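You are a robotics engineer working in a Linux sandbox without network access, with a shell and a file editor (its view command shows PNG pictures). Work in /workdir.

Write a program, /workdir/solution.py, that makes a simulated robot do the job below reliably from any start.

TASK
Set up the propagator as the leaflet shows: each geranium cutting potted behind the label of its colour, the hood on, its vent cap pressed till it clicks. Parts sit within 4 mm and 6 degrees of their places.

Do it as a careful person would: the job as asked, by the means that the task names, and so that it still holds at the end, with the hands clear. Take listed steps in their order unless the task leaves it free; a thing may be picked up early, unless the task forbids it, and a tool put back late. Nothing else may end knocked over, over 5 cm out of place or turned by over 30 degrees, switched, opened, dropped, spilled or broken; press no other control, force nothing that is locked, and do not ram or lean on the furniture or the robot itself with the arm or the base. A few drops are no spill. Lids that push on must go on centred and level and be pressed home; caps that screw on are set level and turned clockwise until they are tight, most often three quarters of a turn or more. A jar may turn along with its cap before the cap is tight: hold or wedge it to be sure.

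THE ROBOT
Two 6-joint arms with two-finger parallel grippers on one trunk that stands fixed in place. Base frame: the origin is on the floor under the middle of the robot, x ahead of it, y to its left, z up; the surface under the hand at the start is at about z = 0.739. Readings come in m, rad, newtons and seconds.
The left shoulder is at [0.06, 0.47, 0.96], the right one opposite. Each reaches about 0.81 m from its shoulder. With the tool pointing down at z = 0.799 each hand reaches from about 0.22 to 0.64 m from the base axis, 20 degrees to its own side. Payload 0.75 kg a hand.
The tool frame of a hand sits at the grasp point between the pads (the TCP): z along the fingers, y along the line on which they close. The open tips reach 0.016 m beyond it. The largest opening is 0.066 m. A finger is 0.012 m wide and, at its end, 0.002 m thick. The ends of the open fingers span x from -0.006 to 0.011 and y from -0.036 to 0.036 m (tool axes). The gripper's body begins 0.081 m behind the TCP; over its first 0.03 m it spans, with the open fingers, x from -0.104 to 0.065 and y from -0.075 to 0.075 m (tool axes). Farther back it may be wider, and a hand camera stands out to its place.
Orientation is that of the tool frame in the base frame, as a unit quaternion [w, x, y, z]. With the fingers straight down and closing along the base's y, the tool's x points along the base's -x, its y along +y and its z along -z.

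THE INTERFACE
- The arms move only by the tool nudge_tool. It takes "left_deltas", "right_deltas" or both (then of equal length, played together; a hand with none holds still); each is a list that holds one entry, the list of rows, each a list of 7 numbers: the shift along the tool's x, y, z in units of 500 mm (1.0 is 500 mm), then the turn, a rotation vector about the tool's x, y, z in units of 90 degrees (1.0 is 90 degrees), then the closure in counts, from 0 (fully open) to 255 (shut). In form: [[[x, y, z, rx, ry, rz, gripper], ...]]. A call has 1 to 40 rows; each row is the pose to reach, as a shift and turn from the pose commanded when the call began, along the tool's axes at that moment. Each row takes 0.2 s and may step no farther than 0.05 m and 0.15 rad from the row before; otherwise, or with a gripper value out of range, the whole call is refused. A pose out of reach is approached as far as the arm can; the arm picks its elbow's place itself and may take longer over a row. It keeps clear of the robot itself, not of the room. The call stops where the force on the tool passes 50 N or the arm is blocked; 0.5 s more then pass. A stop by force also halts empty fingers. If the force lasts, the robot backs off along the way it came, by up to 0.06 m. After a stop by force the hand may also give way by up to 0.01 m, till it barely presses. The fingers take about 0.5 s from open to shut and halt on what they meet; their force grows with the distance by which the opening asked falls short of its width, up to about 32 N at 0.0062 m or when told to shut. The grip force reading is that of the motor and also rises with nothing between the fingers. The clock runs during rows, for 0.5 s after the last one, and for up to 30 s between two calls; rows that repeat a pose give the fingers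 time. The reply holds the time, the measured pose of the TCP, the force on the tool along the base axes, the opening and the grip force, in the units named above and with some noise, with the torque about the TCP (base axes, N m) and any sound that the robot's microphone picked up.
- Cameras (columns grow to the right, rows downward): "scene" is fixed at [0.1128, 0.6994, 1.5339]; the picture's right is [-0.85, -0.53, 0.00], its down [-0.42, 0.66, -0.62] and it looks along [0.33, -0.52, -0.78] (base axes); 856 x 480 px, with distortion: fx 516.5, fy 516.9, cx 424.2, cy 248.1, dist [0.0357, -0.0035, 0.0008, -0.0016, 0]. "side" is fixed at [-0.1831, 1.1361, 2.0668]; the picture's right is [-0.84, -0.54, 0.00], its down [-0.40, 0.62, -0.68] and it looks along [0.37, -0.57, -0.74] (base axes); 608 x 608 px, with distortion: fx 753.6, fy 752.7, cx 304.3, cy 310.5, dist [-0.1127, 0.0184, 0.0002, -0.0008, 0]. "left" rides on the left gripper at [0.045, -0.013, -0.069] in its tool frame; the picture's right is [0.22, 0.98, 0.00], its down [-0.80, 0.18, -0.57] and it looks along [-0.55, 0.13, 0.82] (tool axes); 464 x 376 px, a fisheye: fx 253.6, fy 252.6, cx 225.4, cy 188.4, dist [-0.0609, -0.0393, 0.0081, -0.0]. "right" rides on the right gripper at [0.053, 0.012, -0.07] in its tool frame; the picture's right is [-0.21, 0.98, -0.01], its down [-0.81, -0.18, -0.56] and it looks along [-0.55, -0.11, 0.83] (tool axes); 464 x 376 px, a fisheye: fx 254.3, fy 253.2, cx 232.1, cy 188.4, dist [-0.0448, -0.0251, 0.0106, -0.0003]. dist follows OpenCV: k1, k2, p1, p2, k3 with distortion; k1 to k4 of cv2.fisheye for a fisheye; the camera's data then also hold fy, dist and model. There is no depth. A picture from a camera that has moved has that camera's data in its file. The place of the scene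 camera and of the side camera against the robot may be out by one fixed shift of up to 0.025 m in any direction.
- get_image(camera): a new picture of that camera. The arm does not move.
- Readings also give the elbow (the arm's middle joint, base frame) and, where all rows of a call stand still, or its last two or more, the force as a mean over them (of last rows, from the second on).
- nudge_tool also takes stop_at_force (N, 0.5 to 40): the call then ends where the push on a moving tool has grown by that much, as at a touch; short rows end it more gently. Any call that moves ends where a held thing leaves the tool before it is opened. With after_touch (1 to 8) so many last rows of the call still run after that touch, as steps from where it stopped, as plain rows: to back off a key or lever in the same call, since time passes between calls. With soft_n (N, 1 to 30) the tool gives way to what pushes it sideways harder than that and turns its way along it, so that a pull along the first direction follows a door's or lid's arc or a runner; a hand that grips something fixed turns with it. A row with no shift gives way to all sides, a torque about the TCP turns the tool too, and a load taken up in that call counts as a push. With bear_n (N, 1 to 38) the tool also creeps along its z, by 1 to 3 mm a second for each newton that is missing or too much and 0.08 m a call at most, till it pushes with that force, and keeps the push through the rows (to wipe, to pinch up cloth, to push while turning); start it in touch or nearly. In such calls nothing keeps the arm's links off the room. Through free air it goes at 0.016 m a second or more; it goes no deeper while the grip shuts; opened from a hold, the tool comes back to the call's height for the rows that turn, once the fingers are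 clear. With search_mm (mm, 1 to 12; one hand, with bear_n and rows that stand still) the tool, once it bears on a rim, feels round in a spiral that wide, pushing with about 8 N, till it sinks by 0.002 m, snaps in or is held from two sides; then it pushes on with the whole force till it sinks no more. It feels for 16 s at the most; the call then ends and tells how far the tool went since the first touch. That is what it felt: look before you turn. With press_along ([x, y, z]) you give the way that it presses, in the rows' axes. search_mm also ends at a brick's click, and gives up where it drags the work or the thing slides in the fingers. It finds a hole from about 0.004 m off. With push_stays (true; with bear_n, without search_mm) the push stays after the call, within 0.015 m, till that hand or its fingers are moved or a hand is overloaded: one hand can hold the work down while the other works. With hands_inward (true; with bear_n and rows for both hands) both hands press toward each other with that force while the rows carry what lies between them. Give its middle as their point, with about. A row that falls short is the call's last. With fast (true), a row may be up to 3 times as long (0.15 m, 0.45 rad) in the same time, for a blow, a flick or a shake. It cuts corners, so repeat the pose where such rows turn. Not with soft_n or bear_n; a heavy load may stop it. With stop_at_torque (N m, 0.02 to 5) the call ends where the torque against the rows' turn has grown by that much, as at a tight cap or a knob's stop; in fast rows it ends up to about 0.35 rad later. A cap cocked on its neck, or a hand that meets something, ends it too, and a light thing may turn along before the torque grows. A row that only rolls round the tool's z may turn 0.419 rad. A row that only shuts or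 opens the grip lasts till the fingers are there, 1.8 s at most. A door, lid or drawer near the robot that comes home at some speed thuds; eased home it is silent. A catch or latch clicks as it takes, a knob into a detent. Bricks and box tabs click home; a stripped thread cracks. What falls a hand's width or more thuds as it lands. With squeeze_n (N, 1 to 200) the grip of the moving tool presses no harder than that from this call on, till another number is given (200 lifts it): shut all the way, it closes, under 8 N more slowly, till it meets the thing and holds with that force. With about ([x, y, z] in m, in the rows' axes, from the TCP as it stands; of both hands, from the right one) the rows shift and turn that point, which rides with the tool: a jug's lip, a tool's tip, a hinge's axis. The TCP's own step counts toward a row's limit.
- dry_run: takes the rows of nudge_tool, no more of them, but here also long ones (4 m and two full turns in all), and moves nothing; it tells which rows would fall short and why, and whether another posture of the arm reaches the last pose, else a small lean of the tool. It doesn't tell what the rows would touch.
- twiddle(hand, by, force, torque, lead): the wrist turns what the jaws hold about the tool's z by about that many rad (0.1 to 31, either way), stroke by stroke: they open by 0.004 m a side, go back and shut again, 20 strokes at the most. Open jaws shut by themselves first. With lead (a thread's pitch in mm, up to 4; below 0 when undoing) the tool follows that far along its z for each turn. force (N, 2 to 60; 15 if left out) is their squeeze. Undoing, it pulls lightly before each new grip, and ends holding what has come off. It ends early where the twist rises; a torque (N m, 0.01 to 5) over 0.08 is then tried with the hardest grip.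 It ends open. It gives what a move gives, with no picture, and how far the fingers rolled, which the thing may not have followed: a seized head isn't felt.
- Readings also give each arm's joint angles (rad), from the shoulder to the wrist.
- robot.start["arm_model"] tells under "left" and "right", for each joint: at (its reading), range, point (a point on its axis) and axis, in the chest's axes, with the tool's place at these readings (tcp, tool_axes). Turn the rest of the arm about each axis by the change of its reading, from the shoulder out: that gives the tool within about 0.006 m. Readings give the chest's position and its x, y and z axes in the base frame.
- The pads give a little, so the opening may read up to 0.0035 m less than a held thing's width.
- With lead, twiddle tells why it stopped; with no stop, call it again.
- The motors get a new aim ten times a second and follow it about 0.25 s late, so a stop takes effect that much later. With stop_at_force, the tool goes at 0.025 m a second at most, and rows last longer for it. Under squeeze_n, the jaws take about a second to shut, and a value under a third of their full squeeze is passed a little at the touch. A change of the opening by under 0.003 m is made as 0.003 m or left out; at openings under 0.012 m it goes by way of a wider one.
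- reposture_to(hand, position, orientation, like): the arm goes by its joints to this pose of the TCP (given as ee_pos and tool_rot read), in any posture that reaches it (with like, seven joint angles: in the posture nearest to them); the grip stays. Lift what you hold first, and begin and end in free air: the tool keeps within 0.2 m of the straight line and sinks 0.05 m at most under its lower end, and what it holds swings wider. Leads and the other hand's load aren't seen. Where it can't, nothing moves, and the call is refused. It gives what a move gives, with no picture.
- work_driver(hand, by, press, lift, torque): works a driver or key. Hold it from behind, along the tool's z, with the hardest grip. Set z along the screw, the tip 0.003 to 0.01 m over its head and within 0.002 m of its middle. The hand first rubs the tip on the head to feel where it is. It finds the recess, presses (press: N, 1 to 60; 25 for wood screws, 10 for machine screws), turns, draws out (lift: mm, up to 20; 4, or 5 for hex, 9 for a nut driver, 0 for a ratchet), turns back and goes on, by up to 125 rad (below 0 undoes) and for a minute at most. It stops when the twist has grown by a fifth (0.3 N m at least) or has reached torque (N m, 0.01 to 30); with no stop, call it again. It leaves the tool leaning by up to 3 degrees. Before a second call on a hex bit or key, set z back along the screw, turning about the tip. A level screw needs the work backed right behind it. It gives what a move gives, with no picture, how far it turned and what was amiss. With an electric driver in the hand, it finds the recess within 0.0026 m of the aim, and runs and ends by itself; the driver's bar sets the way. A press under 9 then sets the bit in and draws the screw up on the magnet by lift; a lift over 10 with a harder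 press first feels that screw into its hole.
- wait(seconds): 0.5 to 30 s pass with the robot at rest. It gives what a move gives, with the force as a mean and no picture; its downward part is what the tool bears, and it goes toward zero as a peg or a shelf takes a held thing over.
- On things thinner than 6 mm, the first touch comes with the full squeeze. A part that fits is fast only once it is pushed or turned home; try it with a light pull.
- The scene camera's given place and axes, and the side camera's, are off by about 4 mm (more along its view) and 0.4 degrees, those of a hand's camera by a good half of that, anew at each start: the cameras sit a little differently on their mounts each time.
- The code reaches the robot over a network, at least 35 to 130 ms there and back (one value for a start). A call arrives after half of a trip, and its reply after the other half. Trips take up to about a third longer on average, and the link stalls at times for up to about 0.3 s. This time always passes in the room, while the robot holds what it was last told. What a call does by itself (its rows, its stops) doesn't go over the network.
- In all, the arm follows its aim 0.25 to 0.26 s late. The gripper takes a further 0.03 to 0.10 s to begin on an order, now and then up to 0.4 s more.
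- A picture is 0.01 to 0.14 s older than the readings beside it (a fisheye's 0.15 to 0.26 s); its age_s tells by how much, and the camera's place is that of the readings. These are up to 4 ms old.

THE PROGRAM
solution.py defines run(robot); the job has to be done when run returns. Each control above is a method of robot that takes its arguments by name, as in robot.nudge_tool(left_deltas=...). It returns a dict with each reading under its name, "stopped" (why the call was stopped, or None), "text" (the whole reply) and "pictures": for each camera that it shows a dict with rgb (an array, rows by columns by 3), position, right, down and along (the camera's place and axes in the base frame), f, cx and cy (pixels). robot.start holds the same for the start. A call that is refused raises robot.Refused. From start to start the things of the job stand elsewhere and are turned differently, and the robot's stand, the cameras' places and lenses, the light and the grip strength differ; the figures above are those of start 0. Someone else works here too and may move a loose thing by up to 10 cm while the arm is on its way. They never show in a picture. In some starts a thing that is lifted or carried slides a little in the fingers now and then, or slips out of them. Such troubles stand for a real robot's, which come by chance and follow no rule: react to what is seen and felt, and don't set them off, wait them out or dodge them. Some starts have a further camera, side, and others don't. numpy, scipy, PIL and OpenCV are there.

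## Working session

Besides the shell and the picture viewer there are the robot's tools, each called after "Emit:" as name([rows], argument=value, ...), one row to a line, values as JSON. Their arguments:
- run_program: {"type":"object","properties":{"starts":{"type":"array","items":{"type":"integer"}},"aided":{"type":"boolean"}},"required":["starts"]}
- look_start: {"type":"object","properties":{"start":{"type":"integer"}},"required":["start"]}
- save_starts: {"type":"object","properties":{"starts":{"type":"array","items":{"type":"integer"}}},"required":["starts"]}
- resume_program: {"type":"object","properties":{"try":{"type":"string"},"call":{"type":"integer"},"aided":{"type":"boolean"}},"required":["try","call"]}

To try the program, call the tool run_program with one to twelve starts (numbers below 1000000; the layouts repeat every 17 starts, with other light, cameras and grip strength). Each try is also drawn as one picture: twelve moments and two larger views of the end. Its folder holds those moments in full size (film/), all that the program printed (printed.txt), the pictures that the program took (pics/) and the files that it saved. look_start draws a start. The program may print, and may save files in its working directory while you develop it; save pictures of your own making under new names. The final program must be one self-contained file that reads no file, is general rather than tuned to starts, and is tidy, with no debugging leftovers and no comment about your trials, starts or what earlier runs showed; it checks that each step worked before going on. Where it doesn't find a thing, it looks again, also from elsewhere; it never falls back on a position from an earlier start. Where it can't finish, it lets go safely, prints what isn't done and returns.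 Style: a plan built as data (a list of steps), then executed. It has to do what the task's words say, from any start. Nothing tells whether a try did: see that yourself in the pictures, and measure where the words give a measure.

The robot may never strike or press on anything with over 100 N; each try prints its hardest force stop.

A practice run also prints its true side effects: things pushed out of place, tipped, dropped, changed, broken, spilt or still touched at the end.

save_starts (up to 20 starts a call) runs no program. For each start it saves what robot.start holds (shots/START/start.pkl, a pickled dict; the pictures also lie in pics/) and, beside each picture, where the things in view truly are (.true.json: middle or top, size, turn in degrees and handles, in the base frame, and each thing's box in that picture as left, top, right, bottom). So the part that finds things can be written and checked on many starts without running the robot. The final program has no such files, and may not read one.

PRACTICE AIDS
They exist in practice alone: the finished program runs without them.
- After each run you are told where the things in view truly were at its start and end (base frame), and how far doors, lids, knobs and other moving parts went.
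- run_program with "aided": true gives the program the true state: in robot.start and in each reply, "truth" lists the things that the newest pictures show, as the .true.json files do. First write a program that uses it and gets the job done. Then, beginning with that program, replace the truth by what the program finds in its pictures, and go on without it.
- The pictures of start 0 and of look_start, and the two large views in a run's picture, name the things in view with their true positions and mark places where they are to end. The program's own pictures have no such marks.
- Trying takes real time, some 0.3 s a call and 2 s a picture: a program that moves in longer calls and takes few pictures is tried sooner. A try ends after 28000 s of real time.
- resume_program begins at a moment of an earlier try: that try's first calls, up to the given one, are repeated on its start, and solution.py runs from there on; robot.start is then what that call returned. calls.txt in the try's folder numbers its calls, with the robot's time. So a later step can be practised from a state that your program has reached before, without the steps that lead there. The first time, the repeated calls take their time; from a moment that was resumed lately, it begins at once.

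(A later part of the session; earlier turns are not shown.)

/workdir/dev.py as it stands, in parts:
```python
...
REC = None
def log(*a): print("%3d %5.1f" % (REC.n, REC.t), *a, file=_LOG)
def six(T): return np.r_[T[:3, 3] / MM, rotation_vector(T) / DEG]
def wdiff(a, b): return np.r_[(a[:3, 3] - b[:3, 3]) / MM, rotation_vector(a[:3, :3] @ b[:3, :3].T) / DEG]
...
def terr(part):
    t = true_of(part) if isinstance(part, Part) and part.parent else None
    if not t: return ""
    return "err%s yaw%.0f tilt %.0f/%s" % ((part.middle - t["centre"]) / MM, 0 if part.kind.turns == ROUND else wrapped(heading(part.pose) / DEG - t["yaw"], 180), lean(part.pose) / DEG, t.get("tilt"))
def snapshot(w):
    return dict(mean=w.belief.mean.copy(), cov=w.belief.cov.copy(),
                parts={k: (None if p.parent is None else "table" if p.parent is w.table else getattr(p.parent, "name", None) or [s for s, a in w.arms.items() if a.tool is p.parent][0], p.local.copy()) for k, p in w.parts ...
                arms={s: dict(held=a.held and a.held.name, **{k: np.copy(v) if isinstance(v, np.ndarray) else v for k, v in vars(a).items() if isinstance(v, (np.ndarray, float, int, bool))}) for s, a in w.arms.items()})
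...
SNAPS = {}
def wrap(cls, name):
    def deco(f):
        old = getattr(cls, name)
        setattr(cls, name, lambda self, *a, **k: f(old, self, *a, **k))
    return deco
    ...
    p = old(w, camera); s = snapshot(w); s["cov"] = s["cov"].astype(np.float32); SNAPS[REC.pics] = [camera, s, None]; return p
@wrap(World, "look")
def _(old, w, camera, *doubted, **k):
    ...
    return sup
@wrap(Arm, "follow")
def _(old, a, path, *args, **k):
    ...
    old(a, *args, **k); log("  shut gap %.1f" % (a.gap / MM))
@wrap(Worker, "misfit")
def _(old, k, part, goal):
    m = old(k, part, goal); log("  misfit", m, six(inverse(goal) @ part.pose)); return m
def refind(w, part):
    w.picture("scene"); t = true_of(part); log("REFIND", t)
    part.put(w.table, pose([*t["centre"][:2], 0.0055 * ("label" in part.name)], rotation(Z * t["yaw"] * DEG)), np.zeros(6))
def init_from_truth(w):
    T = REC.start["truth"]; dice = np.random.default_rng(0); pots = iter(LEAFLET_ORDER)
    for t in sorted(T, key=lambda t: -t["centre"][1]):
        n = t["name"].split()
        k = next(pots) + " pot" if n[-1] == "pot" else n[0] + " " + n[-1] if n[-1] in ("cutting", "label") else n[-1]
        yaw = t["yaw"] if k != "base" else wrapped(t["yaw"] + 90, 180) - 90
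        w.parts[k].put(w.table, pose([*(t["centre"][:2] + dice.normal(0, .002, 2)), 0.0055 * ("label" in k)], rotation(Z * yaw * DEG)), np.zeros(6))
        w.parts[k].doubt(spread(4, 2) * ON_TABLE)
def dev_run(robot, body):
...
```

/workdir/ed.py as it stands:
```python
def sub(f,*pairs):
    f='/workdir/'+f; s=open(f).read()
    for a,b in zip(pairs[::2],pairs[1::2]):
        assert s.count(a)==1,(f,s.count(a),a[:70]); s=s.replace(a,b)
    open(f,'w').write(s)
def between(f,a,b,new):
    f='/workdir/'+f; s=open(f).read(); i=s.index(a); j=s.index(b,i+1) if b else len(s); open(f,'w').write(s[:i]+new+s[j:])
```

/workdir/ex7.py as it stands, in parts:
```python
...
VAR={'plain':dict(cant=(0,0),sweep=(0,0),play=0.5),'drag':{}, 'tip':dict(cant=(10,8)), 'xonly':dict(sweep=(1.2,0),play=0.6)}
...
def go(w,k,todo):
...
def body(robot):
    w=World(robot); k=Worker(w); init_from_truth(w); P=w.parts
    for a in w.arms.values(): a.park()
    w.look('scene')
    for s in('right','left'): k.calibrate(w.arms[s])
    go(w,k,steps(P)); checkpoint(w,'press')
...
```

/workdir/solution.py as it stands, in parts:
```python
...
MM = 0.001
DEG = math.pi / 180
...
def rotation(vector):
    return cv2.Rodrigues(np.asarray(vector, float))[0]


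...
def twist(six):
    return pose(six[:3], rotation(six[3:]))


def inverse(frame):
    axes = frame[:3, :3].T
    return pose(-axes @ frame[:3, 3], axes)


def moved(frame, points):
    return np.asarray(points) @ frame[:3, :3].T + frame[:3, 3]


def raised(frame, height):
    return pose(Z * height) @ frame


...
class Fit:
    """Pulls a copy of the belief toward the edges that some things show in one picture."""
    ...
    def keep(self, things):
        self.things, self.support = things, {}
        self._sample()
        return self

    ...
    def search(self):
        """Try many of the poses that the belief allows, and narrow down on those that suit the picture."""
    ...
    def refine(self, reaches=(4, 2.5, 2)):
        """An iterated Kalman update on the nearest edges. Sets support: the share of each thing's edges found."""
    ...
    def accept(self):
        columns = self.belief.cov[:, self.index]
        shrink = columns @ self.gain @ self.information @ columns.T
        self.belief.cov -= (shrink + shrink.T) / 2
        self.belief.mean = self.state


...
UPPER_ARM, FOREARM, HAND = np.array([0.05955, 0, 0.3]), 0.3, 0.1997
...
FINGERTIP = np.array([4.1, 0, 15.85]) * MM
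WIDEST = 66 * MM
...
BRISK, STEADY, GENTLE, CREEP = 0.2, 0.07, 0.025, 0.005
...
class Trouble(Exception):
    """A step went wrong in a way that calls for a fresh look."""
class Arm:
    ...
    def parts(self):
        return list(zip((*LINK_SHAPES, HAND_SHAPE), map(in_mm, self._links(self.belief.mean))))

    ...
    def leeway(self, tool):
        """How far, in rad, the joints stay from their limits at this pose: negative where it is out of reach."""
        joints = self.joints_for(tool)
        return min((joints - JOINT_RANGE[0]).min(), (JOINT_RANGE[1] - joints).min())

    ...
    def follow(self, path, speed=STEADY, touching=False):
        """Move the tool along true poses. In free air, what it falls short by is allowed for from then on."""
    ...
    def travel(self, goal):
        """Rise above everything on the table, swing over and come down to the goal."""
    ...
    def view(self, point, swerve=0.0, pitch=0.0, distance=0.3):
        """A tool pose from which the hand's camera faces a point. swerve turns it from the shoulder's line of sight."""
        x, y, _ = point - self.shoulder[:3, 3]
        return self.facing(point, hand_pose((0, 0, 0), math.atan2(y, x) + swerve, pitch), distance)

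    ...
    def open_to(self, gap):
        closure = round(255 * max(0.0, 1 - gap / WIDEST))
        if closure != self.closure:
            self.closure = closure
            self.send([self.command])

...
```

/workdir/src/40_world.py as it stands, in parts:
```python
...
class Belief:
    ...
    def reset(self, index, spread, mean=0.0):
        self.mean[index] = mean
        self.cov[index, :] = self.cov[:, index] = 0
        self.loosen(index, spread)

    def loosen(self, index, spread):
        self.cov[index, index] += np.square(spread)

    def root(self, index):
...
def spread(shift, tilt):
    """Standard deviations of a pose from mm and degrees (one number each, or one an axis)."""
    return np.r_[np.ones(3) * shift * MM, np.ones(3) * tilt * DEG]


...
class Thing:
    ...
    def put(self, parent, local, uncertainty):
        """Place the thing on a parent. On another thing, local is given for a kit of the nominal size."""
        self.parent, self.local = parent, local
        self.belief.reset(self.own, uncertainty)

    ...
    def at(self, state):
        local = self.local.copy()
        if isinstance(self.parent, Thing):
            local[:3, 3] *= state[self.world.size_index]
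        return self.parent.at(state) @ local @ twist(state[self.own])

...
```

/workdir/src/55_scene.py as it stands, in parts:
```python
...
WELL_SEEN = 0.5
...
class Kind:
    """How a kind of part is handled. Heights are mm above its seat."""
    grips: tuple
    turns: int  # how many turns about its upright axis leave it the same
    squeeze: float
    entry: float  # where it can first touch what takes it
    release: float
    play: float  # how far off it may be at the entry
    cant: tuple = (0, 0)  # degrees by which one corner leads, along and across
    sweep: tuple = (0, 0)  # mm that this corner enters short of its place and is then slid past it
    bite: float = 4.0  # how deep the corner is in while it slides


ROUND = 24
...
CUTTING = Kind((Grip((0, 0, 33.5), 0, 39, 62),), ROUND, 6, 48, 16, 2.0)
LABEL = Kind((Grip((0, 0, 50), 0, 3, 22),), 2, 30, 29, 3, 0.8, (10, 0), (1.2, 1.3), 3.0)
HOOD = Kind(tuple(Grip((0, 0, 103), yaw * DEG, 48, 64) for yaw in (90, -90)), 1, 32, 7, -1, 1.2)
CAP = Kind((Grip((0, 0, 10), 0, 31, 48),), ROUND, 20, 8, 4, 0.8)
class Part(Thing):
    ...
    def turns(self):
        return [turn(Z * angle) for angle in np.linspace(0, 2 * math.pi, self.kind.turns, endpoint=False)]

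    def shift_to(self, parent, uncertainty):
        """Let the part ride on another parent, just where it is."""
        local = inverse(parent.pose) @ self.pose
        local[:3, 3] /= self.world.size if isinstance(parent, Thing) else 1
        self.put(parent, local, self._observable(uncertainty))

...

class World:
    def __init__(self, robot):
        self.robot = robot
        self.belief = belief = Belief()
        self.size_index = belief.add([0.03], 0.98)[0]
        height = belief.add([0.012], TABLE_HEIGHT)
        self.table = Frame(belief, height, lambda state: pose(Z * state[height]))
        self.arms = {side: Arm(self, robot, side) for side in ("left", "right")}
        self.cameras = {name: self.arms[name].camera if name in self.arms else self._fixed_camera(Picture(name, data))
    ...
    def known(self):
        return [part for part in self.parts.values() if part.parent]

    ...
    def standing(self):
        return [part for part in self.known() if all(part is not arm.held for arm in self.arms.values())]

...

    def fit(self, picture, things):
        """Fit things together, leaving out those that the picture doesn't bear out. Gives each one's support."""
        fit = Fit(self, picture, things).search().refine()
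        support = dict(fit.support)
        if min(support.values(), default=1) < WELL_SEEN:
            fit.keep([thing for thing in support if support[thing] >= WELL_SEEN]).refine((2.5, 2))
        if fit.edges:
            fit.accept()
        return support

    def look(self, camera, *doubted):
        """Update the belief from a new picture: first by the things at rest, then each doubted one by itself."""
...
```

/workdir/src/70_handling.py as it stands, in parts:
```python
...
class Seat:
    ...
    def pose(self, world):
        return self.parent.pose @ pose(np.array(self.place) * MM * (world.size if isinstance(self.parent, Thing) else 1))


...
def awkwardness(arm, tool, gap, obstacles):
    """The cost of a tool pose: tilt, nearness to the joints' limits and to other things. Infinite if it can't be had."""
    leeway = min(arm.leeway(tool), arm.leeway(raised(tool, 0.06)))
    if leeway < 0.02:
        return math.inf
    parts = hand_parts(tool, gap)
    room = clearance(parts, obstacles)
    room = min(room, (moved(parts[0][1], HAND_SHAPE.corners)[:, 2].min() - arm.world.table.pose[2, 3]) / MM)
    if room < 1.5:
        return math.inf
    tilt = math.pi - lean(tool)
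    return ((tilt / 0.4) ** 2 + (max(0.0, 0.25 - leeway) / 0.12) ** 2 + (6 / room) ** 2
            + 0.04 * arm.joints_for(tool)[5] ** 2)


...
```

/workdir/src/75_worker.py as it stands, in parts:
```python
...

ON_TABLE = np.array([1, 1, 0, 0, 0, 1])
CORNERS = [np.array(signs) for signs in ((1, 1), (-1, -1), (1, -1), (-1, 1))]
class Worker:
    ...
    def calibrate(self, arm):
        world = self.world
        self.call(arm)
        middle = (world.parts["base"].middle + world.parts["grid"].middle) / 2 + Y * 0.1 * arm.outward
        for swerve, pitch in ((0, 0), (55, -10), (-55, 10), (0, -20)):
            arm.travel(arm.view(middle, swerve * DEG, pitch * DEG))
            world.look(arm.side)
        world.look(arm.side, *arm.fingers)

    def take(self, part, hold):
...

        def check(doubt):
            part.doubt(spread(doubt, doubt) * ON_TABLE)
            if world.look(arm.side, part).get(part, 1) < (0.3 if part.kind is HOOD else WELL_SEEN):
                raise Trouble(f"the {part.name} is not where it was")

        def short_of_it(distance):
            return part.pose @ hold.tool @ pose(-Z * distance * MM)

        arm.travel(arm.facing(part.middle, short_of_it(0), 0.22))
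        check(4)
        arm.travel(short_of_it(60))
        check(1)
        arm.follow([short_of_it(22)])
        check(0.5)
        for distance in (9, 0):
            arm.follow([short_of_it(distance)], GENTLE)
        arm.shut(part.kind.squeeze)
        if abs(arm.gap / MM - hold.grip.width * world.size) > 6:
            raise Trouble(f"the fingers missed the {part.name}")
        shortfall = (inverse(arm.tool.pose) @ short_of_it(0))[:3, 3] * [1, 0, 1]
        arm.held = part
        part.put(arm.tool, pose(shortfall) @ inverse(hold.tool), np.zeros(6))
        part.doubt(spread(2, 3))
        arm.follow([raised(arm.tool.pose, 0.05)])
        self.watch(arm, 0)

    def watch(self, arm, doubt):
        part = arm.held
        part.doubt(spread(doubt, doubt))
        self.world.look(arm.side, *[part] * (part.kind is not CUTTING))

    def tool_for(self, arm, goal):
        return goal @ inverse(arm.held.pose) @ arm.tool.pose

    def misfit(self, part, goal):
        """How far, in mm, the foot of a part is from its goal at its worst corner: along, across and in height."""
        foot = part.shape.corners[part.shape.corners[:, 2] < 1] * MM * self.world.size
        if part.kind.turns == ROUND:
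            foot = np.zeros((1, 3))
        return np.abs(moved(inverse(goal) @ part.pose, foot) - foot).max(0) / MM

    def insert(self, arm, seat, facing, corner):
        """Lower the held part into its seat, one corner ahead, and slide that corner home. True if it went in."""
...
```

View /workdir/v/a.png

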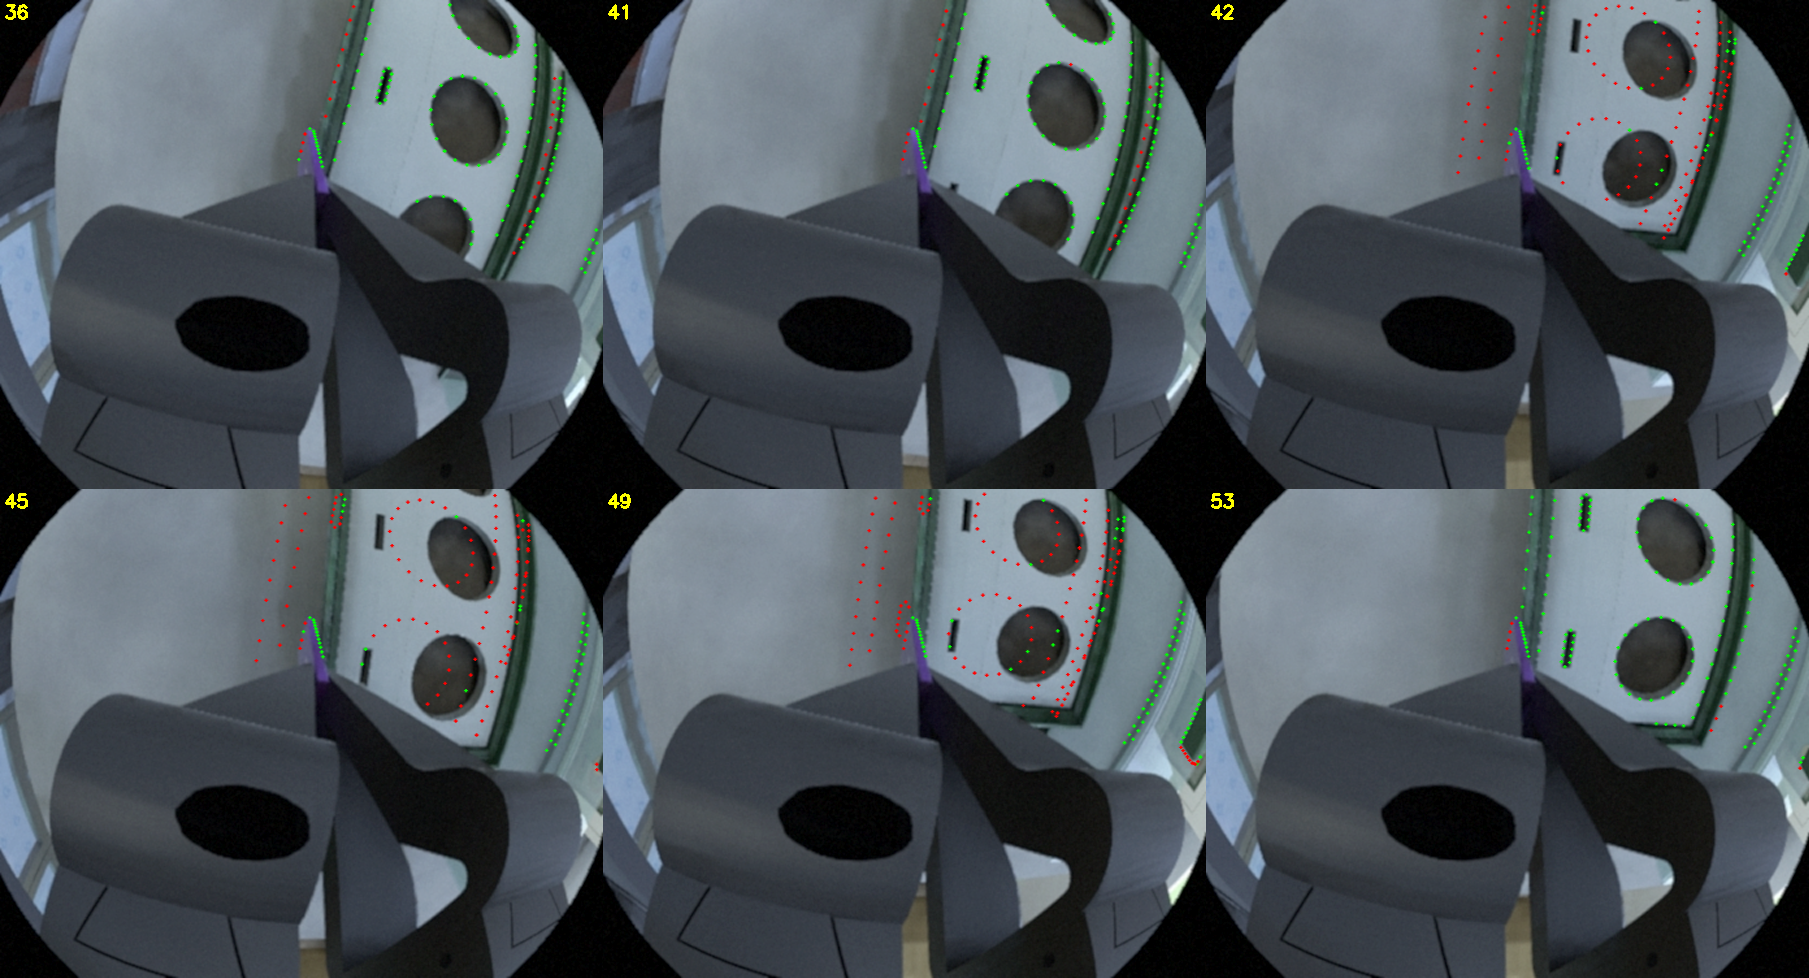

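```bash
cd /workdir && python3 - <<'E'
from ed import *
sub('src/40_world.py','''    def loosen(self, index, spread):
        self.cov[index, index] += np.square(spread)
''','''    def loosen(self, index, root):
        self.cov[np.ix_(index, index)] += root @ root.T
''','self.loosen(index, spread)','self.loosen(index, np.diag(spread))')
between('src/55_scene.py','    def shift_to(','class World:','''    def lay(self, parent, where):
        """Let the part ride on a parent, at a pose given in the base frame."""
        local = inverse(parent.pose) @ where
        local[:3, 3] /= self.world.size if isinstance(parent, Thing) else 1
        self.put(parent, local, np.zeros(6))

    def doubt(self, shift, tilt):
        """Allow that the part has moved on its parent by about so many mm and degrees, in the ways that it can."""
        if self.parent is self.world.table:
            about, freedom = pose(self.middle), [1, 1, 0, 0, 0, 1]
        elif isinstance(self.parent, Thing):
            about, freedom = pose(self.middle), np.ones(6)
        else:
            about, freedom = self.parent.pose @ pose(FINGERTIP), [1, 0.3, 1, 0.6, 1, 0.3]
        step = inverse(self.pose) @ about
        axes = step[:3, :3]
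        root = np.block([[axes, np.cross(step[:3, 3], axes.T).T], [0 * axes, axes]]) * spread(shift, tilt) * freedom
        root[5] *= self.kind.turns != ROUND
        self.belief.loosen(self.own, root)

    def family(self):
        """The part and all that rides on it."""
        return [self] + [rider for part in self.world.known() if part.parent is self for rider in part.family()]

    def root(self):
        return self.parent.root() if isinstance(self.parent, Part) else self


''')
between('src/55_scene.py','    def fit(self, picture',None,'''    def fit(self, picture, things, needed=0.0):
        """Fit things together, leaving out those that the picture doesn't bear out.

        Gives the share of their edges that was found, or None if they aren't in view."""
        fit = Fit(self, picture, things).search().refine()
        if not fit.edges:
            return None
        support = fit.support
        overall = np.average(list(support.values()), weights=[edges.share.sum() for edges in fit.edges.values()])
        if overall >= needed:
            borne_out = [thing for thing in support if support[thing] >= min(WELL_SEEN, needed or 1)]
            if len(borne_out) < len(support):
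                fit.keep(borne_out).refine((2.5, 2))
            if fit.edges:
                fit.accept()
        return overall

    def track(self, picture, part):
        """Follow a part with all that rides on it, searching ever wider. False if it is gone, None if out of view."""
        for shift, tilt, margin in ((0, 0, 0), (8, 4, 0.1), (25, 10, 0.2)):
            cov = self.belief.cov.copy()
            part.doubt(shift, tilt)
            needed = part.kind.visibility + margin
            support = self.fit(picture, part.family(), needed)
            if support is None and not shift:
                return None
            if support is not None and support >= needed:
                return True
            self.belief.cov = cov
        return False


''')
sub('src/55_scene.py','''corner is in while it slides
''','''corner is in while it slides
    visibility: float = WELL_SEEN  # the least share of its edges that a picture shows
''','1, 32, 7, -1, 1.2)','1, 32, 7, -1, 1.2, visibility=0.3)')
sub('src/70_handling.py','''    return ((tilt / 0.4) ** 2 + ''','''    stretch = max(0.0, np.linalg.norm(moved(tool, -Z * HAND) - arm.shoulder[:3, 3]) - 0.5)
    return ((tilt / 0.4) ** 2 + (stretch / 0.035) ** 2 + ''')
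between('src/75_worker.py','ON_TABLE','CORNERS','')
sub('src/75_worker.py','''            world.look(arm.side)
        world.look(arm.side, *arm.fingers)
''','''            picture = world.picture(arm.side)
            world.fit(picture, world.standing())
        world.fit(picture, arm.fingers)

    def check(self, picture, part, doubt):
        part.doubt(doubt, doubt / 2)
        if self.world.track(picture, part) is False:
            raise Trouble(f"the {part.name} is not where it was")
''','''        def check(doubt):
            part.doubt(spread(doubt, doubt) * ON_TABLE)
            if world.look(arm.side, part).get(part, 1) < (0.3 if part.kind is HOOD else WELL_SEEN):
                raise Trouble(f"the {part.name} is not where it was")

''','','        check(4)','        self.check(world.picture(arm.side), part, 4)','        check(1)','        self.check(world.picture(arm.side), part, 1)','        check(0.5)','        self.check(world.picture(arm.side), part, 0.5)',
'part.doubt(spread(2, 3))','part.doubt(1, 3)','self.watch(arm, 0)\n','self.watch(arm, None, 0)\n')
between('src/75_worker.py','    def watch(','    def tool_for','''    def watch(self, arm, seat, doubt):
        """Look at the held part and at what is to take it."""
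        picture = self.world.picture(arm.side)
        if seat and isinstance(seat.parent, Part):
            self.check(picture, seat.parent.root(), 2 * doubt)
        if arm.held.kind is not CUTTING:
            arm.held.doubt(doubt / 2, doubt)
            self.world.track(picture, arm.held)

''')
between('src/75_worker.py','    def misfit(',None,'''    def insert(self, arm, seat, facing):
        """Lower the held part into its seat, one corner ahead, and slide that corner home. True if it went in."""
        world, part, kind = self.world, arm.held, arm.held.kind

        def goal(corner, height, along=0.0, across=0.0, canted=0.0):
            pivot = np.r_[corner * part.shape.corners[:, :2].max(0), 0] * MM * world.size
            cant = np.cross(Z, np.r_[corner * kind.cant, 0]) * DEG * canted
            place = np.r_[corner * kind.sweep * (along, across), height] * MM * world.size
            return seat.pose(world) @ pose(place + pivot, rotation(cant)) @ pose(-pivot) @ facing

        def tool_at(*stage):
            return pose(trim) @ self.tool_for(arm, goal(leading, *stage))

        def sinks(speed, *stages):
            path = [tool_at(*stage) for stage in stages]
            arm.follow(path, speed, touching=True)
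            return arm.tool.pose[2, 3] - path[-1][2, 3] + trim[2] < 4.5 * MM

        leading = max(CORNERS, key=lambda corner: arm.leeway(self.tool_for(arm, goal(corner, kind.entry, 0, 0, 1))))
        trim = np.zeros(3)
        hover = (kind.entry + 3.5, -1, -1, 1)
        for gain in (1, 0.7, 0.5, 0.5):
            arm.follow([tool_at(kind.entry + 18, -1, -1, 1), tool_at(*hover)], GENTLE, touching=True)
            self.watch(arm, seat, 1 if gain == 1 else 0.1)
            miss = (part.pose - goal(leading, *hover))[:3, 3]
            log('  PECK', seat.pose(world)[:3,:3].T @ miss / MM, wdiff(part.pose, goal(leading, *hover))[3:])
            if np.abs(seat.pose(world)[:3, :2].T @ miss).max() < kind.play * MM:
                break
            trim -= gain * miss
        level = kind.entry - kind.bite
        if any(kind.sweep):
            sinks(CREEP, (level, -1, -1, 1), (level, -1, 1, 1), (level, 1, 1, 1), (level - 1, 0.5, 0.5, 0))
        steps = math.ceil((level - kind.release) / 8)
        return all(sinks(GENTLE, (height,)) for height in np.linspace(level - 4, kind.release, steps + 1))

    def set_down(self, part, hold, seat):
        world, arm, kind = self.world, hold.arm, part.kind
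        obstacles = world.obstacles(part, seat.parent)
        facing = min(part.turns(), key=lambda each: awkwardness(
            arm, self.tool_for(arm, raised(seat.pose(world), kind.release * MM) @ each), arm.gap + 7 * MM, obstacles))
        arm.travel(self.tool_for(arm, raised(seat.pose(world), (kind.entry + 30) * MM) @ facing))
        self.watch(arm, seat, 1)
        for _ in range(8):
            if self.insert(arm, seat, facing):
                break
            arm.follow([raised(arm.tool.pose, 0.02)])
        else:
            raise Trouble(f"the {part.name} doesn't go into its place")
        arm.open_to(arm.gap + 9 * MM)
        arm.held = None
        part.lay(seat.parent, seat.pose(world) @ facing)
        arm.follow([raised(arm.tool.pose, 0.07)])
        arm.open_to(WIDEST)
        part.doubt(2, 3)
        self.check(world.picture(arm.side), part.root(), 2)


''')
between('dev.py','@wrap(World, "look")','@wrap(Arm, "follow")','''@wrap(World, "fit")
def _(old, w, picture, things, *a):
    t = time.process_time(); LAST[:] = [None]; sup = old(w, picture, things, *a); s = snapshot(w); del s["cov"]
    if REC.pics in SNAPS: SNAPS[REC.pics][2] = s
    log("look#%d" % REC.pics, picture.name[0], things[0].name if things else "", "n%d" % len(LAST[0] or ()), sup and "%.2f" % sup, *["%s:%.1f" % (t.name, v) for t, v in (LAST[0] or {}).items() if v < 0.5 and len(LAST[0]) > 1], terr(things[0]) if things else "")
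    return sup
LAST = [None]
@wrap(Fit, "refine")
def _(old, f, *a):
    old(f, *a)
    if LAST[0] is None: LAST[0] = dict(f.support)
    return f
''')
between('dev.py','@wrap(Worker, "misfit")','def refind','')
sub('dev.py','.doubt(spread(4, 2) * ON_TABLE)','.doubt(4, 2)')
between('ex7.py',"VAR=","def go(","""VAR={'plain':dict(cant=(0,0),sweep=(0,0),play=0.45),'drag':{}, 'tip':dict(cant=(10,8)), 'xonly':dict(sweep=(1.2,0),play=0.6)}
@wrap(Worker,'insert')
def _(old,k,arm,seat,facing):
    p=arm.held
    if 'label' in p.name and not hasattr(p,'tried'):
        p.tried=1; log('INHAND',p.name,p.belief.mean[p.own]/spread(1,1),arm.joints)
        for i,v in enumerate(list(VAR)*2):
            p.kind=dataclasses.replace(LABEL,**VAR[v]); a=p.local@twist(p.belief.mean[p.own]); b=k.world.parts['base'].pose
            ok=old(k,arm,seat,facing); k.check(k.world.picture(arm.side),k.world.parts['base'],2); b=wdiff(k.world.parts['base'].pose,b)[[0,1,5]]; at=six(inverse(seat.pose(k.world))@p.pose)[:3]
            arm.follow([raised(arm.tool.pose,(52-at[2])*MM)],GENTLE); k.watch(arm,seat,2)
            log('TRIAL',v,ok,'at',at,'inhand',six(inverse(a)@p.local@twist(p.belief.mean[p.own]))[:3],'base',b)
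        p.kind=LABEL
    ok=old(k,arm,seat,facing); log('INSERT',p.name,ok); return ok
""")
sub('ex7.py',"w.look('scene')","w.fit(w.picture('scene'),w.standing())")
E
cat src/*.py dev.py ex7.py > solution.py && python3 -c "import ast;ast.parse(open('solution.py').read())"
```

```text
(no output)
```

Emit:
run_program(starts=[0,8], aided=true)

```text
start 0: the program ran to its end; ended at 959 s after 673 calls; force stops 0; side effects: none; picture: runs/012_start0/film.png
truly, at the start (base frame, m): propagator base middle [0.521, 0.179, 0.761], turned -89.0 degrees; pot grid middle [0.385, 0.17, 0.743], turned -91.0 degrees; clay pot middle [0.334, 0.381, 0.764], turned -134.0 degrees; red geranium cutting middle [0.476, -0.03, 0.787], turned -19.0 degrees; red plant label middle [0.62, 0.561, 0.774], turned 104.0 degrees; clay pot middle [0.301, 0.502, 0.764], turned 80.0 degrees; white geranium cutting middle [0.393, -0.042, 0.787], turned -107.0 degrees; white plant label middle [0.614, 0.422, 0.774], turned 94.0 degrees; clay pot middle [0.456, 0.371, 0.764], turned -86.0 degrees; pink geranium cutting middle [0.405, -0.129, 0.787], turned -169.0 degrees; pink plant label middle [0.594, 0.471, 0.774], turned 94.0 degrees; clay pot middle [0.46, 0.485, 0.764], turned 160.0 degrees; purple geranium cutting middle [0.467, -0.141, 0.787], turned -83.0 degrees; purple plant label middle [0.592, 0.518, 0.774], turned 99.0 degrees; clear hood middle [0.677, 0.097, 0.794], turned -92.0 degrees; vent cap middle [0.609, -0.155, 0.748], turned -110.0 degrees
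truly, at the end (base frame, m): propagator base middle [0.515, 0.183, 0.761], turned -90.0 degrees; pot grid middle [0.515, 0.183, 0.77], turned -91.0 degrees; clay pot middle [0.334, 0.381, 0.764], turned -134.0 degrees; red geranium cutting middle [0.476, -0.03, 0.787], turned -19.0 degrees; red plant label middle [0.482, 0.28, 0.776], turned -91.0 degrees; clay pot middle [0.301, 0.502, 0.764], turned 80.0 degrees; white geranium cutting middle [0.393, -0.042, 0.787], turned -107.0 degrees; white plant label middle [0.48, 0.216, 0.776], turned -90.0 degrees; clay pot middle [0.456, 0.371, 0.764], turned -86.0 degrees; pink geranium cutting middle [0.405, -0.129, 0.787], turned -169.0 degrees; pink plant label middle [0.479, 0.151, 0.776], turned 89.0 degrees; clay pot middle [0.46, 0.485, 0.764], turned 160.0 degrees; purple geranium cutting middle [0.467, -0.141, 0.787], turned -83.0 degrees; purple plant label middle [0.478, 0.087, 0.776], turned 89.0 degrees; clear hood middle [0.515, 0.184, 0.832], turned -90.0 degrees; vent cap middle [0.517, 0.098, 0.878], turned -122.0 degrees

start 8: the program ran to its end; ended at 825 s after 585 calls; force stops 0; side effects: none; picture: runs/012_start8/film.png
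truly, at the start (base frame, m): propagator base middle [0.537, 0.151, 0.762], turned -90.0 degrees; pot grid middle [0.384, 0.166, 0.743], turned -97.0 degrees; clay pot middle [0.356, 0.36, 0.765], turned -90.0 degrees; red geranium cutting middle [0.401, -0.03, 0.788], turned -103.0 degrees; red plant label middle [0.613, 0.432, 0.775], turned 109.0 degrees; clay pot middle [0.425, 0.476, 0.765], turned -78.0 degrees; white geranium cutting middle [0.32, -0.027, 0.788], turned -85.0 degrees; white plant label middle [0.581, 0.517, 0.775], turned -67.0 degrees; clay pot middle [0.457, 0.401, 0.765], turned -93.0 degrees; pink geranium cutting middle [0.478, -0.196, 0.788], turned -89.0 degrees; pink plant label middle [0.584, 0.476, 0.775], turned 113.0 degrees; clay pot middle [0.495, 0.511, 0.765], turned -89.0 degrees; purple geranium cutting middle [0.494, -0.058, 0.788], turned -66.0 degrees; purple plant label middle [0.61, 0.377, 0.775], turned -76.0 degrees; clear hood middle [0.68, 0.169, 0.795], turned -89.0 degrees; vent cap middle [0.533, -0.093, 0.748], turned -109.0 degrees
truly, at the end (base frame, m): propagator base middle [0.546, 0.145, 0.762], turned -89.0 degrees; pot grid middle [0.546, 0.144, 0.77], turned -89.0 degrees; clay pot middle [0.356, 0.36, 0.765], turned -90.0 degrees; red geranium cutting middle [0.401, -0.03, 0.788], turned -103.0 degrees; red plant label middle [0.641, 0.445, 0.744], turned 112.0 degrees; clay pot middle [0.425, 0.476, 0.765], turned -78.0 degrees; white geranium cutting middle [0.32, -0.027, 0.788], turned -85.0 degrees; white plant label middle [0.51, 0.177, 0.777], turned -89.0 degrees; clay pot middle [0.457, 0.401, 0.765], turned -93.0 degrees; pink geranium cutting middle [0.478, -0.196, 0.788], turned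 -89.0 degrees; pink plant label middle [0.511, 0.111, 0.777], turned 91.0 degrees; clay pot middle [0.495, 0.511, 0.765], turned -89.0 degrees; purple geranium cutting middle [0.494, -0.058, 0.788], turned -66.0 degrees; purple plant label middle [0.514, 0.046, 0.777], turned -89.0 degrees; clear hood middle [0.551, 0.142, 0.84], turned -89.0 degrees; vent cap middle [0.533, -0.093, 0.748], turned -109.0 degrees
```

```bash
cd /workdir && for r in 0 8; do grep -E "TRIAL" runs/012_start$r/log.txt | awk '{printf "%s%s ", substr($4,1,1), substr($5,1,1)}'; echo;  grep -E "INSERT|SEAT|TROUBLE|INHAND|TEXT.*(stop|reach)|\('" runs/012_start$r/log.txt | sed 's/  */ /g' | cut -c1-130; done; grep -h TRIAL runs/012_start*/log.txt | sed 's/  */ /g' | cut -d' ' -f4- | head -16;  grep -hE "PECK|TRIAL" runs/012_start8/log.txt | sed 's/  */ /g;s/^ //' | cut -d' ' -f3-8 | head -40 | tr '\n' ' '
```

```text
pT dT tT xT pT dT tF xT pT dT tT xT pF dT tT xT pF dF tF xT pT dT tT xT pF dT tT xT pF dF tF xT 
 25 47.6 grid 1.1 ('left', 14)
 46 76.2 INSERT grid True
 50 80.5 SEAT grid [0.6 1.2 1.9] 0
 50 80.5 purple label 3.8 ('left', 14)
 64 100.0 INHAND purple label [-0.4 0.9 0.2 0.9 0.4 -0.3] [-0.7 0.7 1.1 -0.1 1.1 -2.2]
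191 281.7 INSERT purple label True
195 285.6 SEAT purple label [-0.1 -0.3 -0.1] 1
195 285.6 pink label 1.9 ('left', 7)
209 302.7 INHAND pink label [-0.7 -0. -0. -0.1 0. -0. ] [-0.6 0.6 1.3 -0.1 1.1 -2.2]
335 485.2 INSERT pink label True
339 489.9 SEAT pink label [-0.1 -0.3 -0.2] 0
339 489.9 white label 3.2 ('left', 7)
354 510.4 INHAND white label [-0.9 -0.1 0. -0.2 0.3 -0.1] [-0.6 0.6 1.3 0.1 1.2 0.9]
470 676.6 INSERT white label True
474 681.0 SEAT white label [-0.1 1. -0. ] 1
474 681.0 red label 4.2 ('left', 0)
490 706.8 INHAND red label [ 0.3 -0.1 -0. -0.1 -0.2 0.1] [-0.5 0.5 1.6 0.1 1.1 1.1]
598 858.7 INSERT red label True
602 862.8 SEAT red label [-0. 0.8 0. ] 1
602 862.8 hood 16.8 ('left', 50)
623 889.6 INSERT hood False
633 901.5 INSERT hood False
643 913.3 INSERT hood False
646 916.4 TROUBLE the base is not where it was
649 922.1 hood 1.0 ('left', 14)
652 927.0 TROUBLE the hood is not where it was
655 932.0 cap 13.6 ('right', 45)
669 950.4 TROUBLE the hood is not where it was
pT dT tF xT pT dT tT xT pT dF tT xT pF dT tT xF pT dT tT xT pF dT tT xF 
 25 47.5 grid 2.3 ('left', 21)
 48 79.7 INSERT grid False
 56 93.5 INSERT grid True
 60 97.8 SEAT grid [0.1 0.2 1. ] 0
 60 97.8 purple label 5.7 ('left', 28)
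 74 117.5 INHAND purple label [0. 0. 0. 0. 0. 0.] [-0.7 0.8 1. -0.4 1. -2.1]
199 290.6 INSERT purple label True
203 294.8 SEAT purple label [-0. -0.3 -0. ] 1
203 294.8 pink label 2.7 ('left', 14)
217 312.5 INHAND pink label [-0.8 -0.5 0.2 -0.7 0.2 0. ] [-0.6 0.8 1. -0.2 1.2 -2.2]
338 486.1 INSERT pink label True
342 490.5 SEAT pink label [ 0.2 -0.3 0. ] 2
342 490.5 white label 1.2 ('left', 7)
356 508.1 INHAND white label [ 0.4 0.2 -0. 0.2 -0.5 -0.1] [-0.6 0.7 1.2 -0. 1.2 -2.1]
484 688.1 INSERT white label True
488 692.5 SEAT white label [-0.3 -0.1 0.1] 1
488 692.5 red label 2.3 ('left', 14)
491 696.1 TROUBLE the red label is not where it was
494 701.0 red label 4.4 ('left', 14)
497 705.7 TROUBLE the red label is not where it was
500 711.0 hood 10.8 ('left', 40)
523 740.6 INSERT hood False
527 745.5 INSERT hood False
535 755.5 INSERT hood False
545 767.9 INSERT hood False
551 775.0 INSERT hood False
561 787.0 INSERT hood False
567 794.3 INSERT hood False
571 799.4 INSERT hood False
572 800.8 TROUBLE the hood doesn't go into its place
575 806.4 hood 3.7 ('left', 28)
581 816.4 TROUBLE the hood is not where it was
TRIAL plain True at [0.1 0.5 3.2] inhand [-0.1 0.2 0.3] base [ 0.6 0.5 -0.5]
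TRIAL drag True at [ 0.1 -0.4 4.5] inhand [-0.1 -1.3 -0.1] base [-0.2 0.3 0. ]
tip True at [-0.9 -0.4 1.5] inhand [-0.2 -0.1 0.1] base [0.2 0. 0.1]
xonly True at [0.1 0.9 2.7] inhand [0.4 0.9 0.2] base [-0.4 0.2 -0.3]
plain True at [0.8 0.6 3.5] inhand [-0.8 -1.3 -0.1] base [ 0.5 1.2 -0. ]
drag True at [1.1 0.4 3.7] inhand [-0. -0.4 -0.1] base [ 0.4 0.1 -0.2]
tip False at [ 1.1 0.1 25.6] inhand [0.3 0.2 0. ] base [ 1.1 -0.3 -0.1]
xonly True at [1.1 0.8 3. ] inhand [0.6 1.5 0.5] base [-0.5 -1. -0.2]
plain True at [-0.2 0.6 5.6] inhand [-0.1 -0.1 -0. ] base [0.3 0.6 0.2]
drag True at [-0.7 -0.8 3. ] inhand [ 0.2 0.3 -0. ] base [-0.4 -0.9 -0. ]
tip True at [-0.5 0.1 3.3] inhand [ 0. -0.2 -0.1] base [ 0.3 0.8 -0.1]
xonly True at [-0.6 -0.5 2.3] inhand [-0. -0. 0.1] base [-0.1 0.2 0. ]
plain False at [ 1.7 4.1 25. ] inhand [ 0.2 0.3 -0.2] base [0.2 0.3 0.2]
drag True at [0.6 0.6 3.6] inhand [ 0.1 -0.1 -0.3] base [-0.6 -1. -0. ]
tip True at [-0.7 0.2 1.6] inhand [-0.2 -0.7 0.1] base [ 0.2 -0.1 -0.2]
xonly True at [-0.3 -0.1 1.9] inhand [0.2 0.6 0.4] base [-0.7 0.7 0.1]
PECK [ 2.7 1.1 -1.2] [ PECK [0.5 0.3 0.7] [ 0.2 PECK [ 1. 0. -2.7] [0.3 PECK [-1. 1.2 -0.6] [ 0.3 PECK [-1.5 -1. -3.1] [ 0.2 PECK [ 0. -1.5 0.3] [ PECK [-0.3 -1.3 -0.3] [ 0.5 TRIAL plain True at [0.6 0.9 PECK [-0.2 1.1 -1. ] [ PECK [-2.2 0.5 -2.2] [ 0.2 PECK [ 1.1 -1.1 1. ] PECK [ 0.8 -1.9 -0.1] [ TRIAL drag True at [0.1 0.5 PECK [-0.7 1.1 -0.1] [-0.1 0.1 PECK [-0. -0.2 -1.2] [ 0.1 TRIAL tip False at [-1. 0.6 PECK [-1.9 2.1 -0.2] [ 0.1 PECK [ 1.3 -1.2 -0.8] [ PECK [ 1. -0.1 0. ] PECK [-0.1 0.7 -0.7] [ 0.1 TRIAL xonly True at [0.3 0.9 PECK [-0.9 0.5 -2.1] [ 0.1 PECK [1.2 0. 1.3] [ 0.3 PECK [-0.1 1.6 0.9] [ 0.1 PECK [ 0.5 -0. 0.4] [ TRIAL plain True at [-0.3 0.2 PECK [ 0.5 1.2 -0.2] [-0.1 PECK [-1.5 0. -1.3] [ 0.2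 PECK [ 0.8 -1.1 0.1] [0.1 PECK [-1. -0. 0.1] [0.2 0. TRIAL drag True at [-0.7 -0.4 PECK [-0.4 0.2 -1.5] [ 0.1 TRIAL tip True at [ 0.7 PECK [-0.2 0.1 -0.2] [ 0.3 TRIAL xonly True at [0.6 0.4 PECK [-0.7 0.9 -3.5] [0.2 0.1 PECK [-2.2 0.6 0.5] [ 0.3 PECK [ 0.8 -0.3 1.2] [ PECK [0.3 0.7 0. ] [-0.9 PECK [-3.3 -0.6 -0.3] [0.4 0.1 
```

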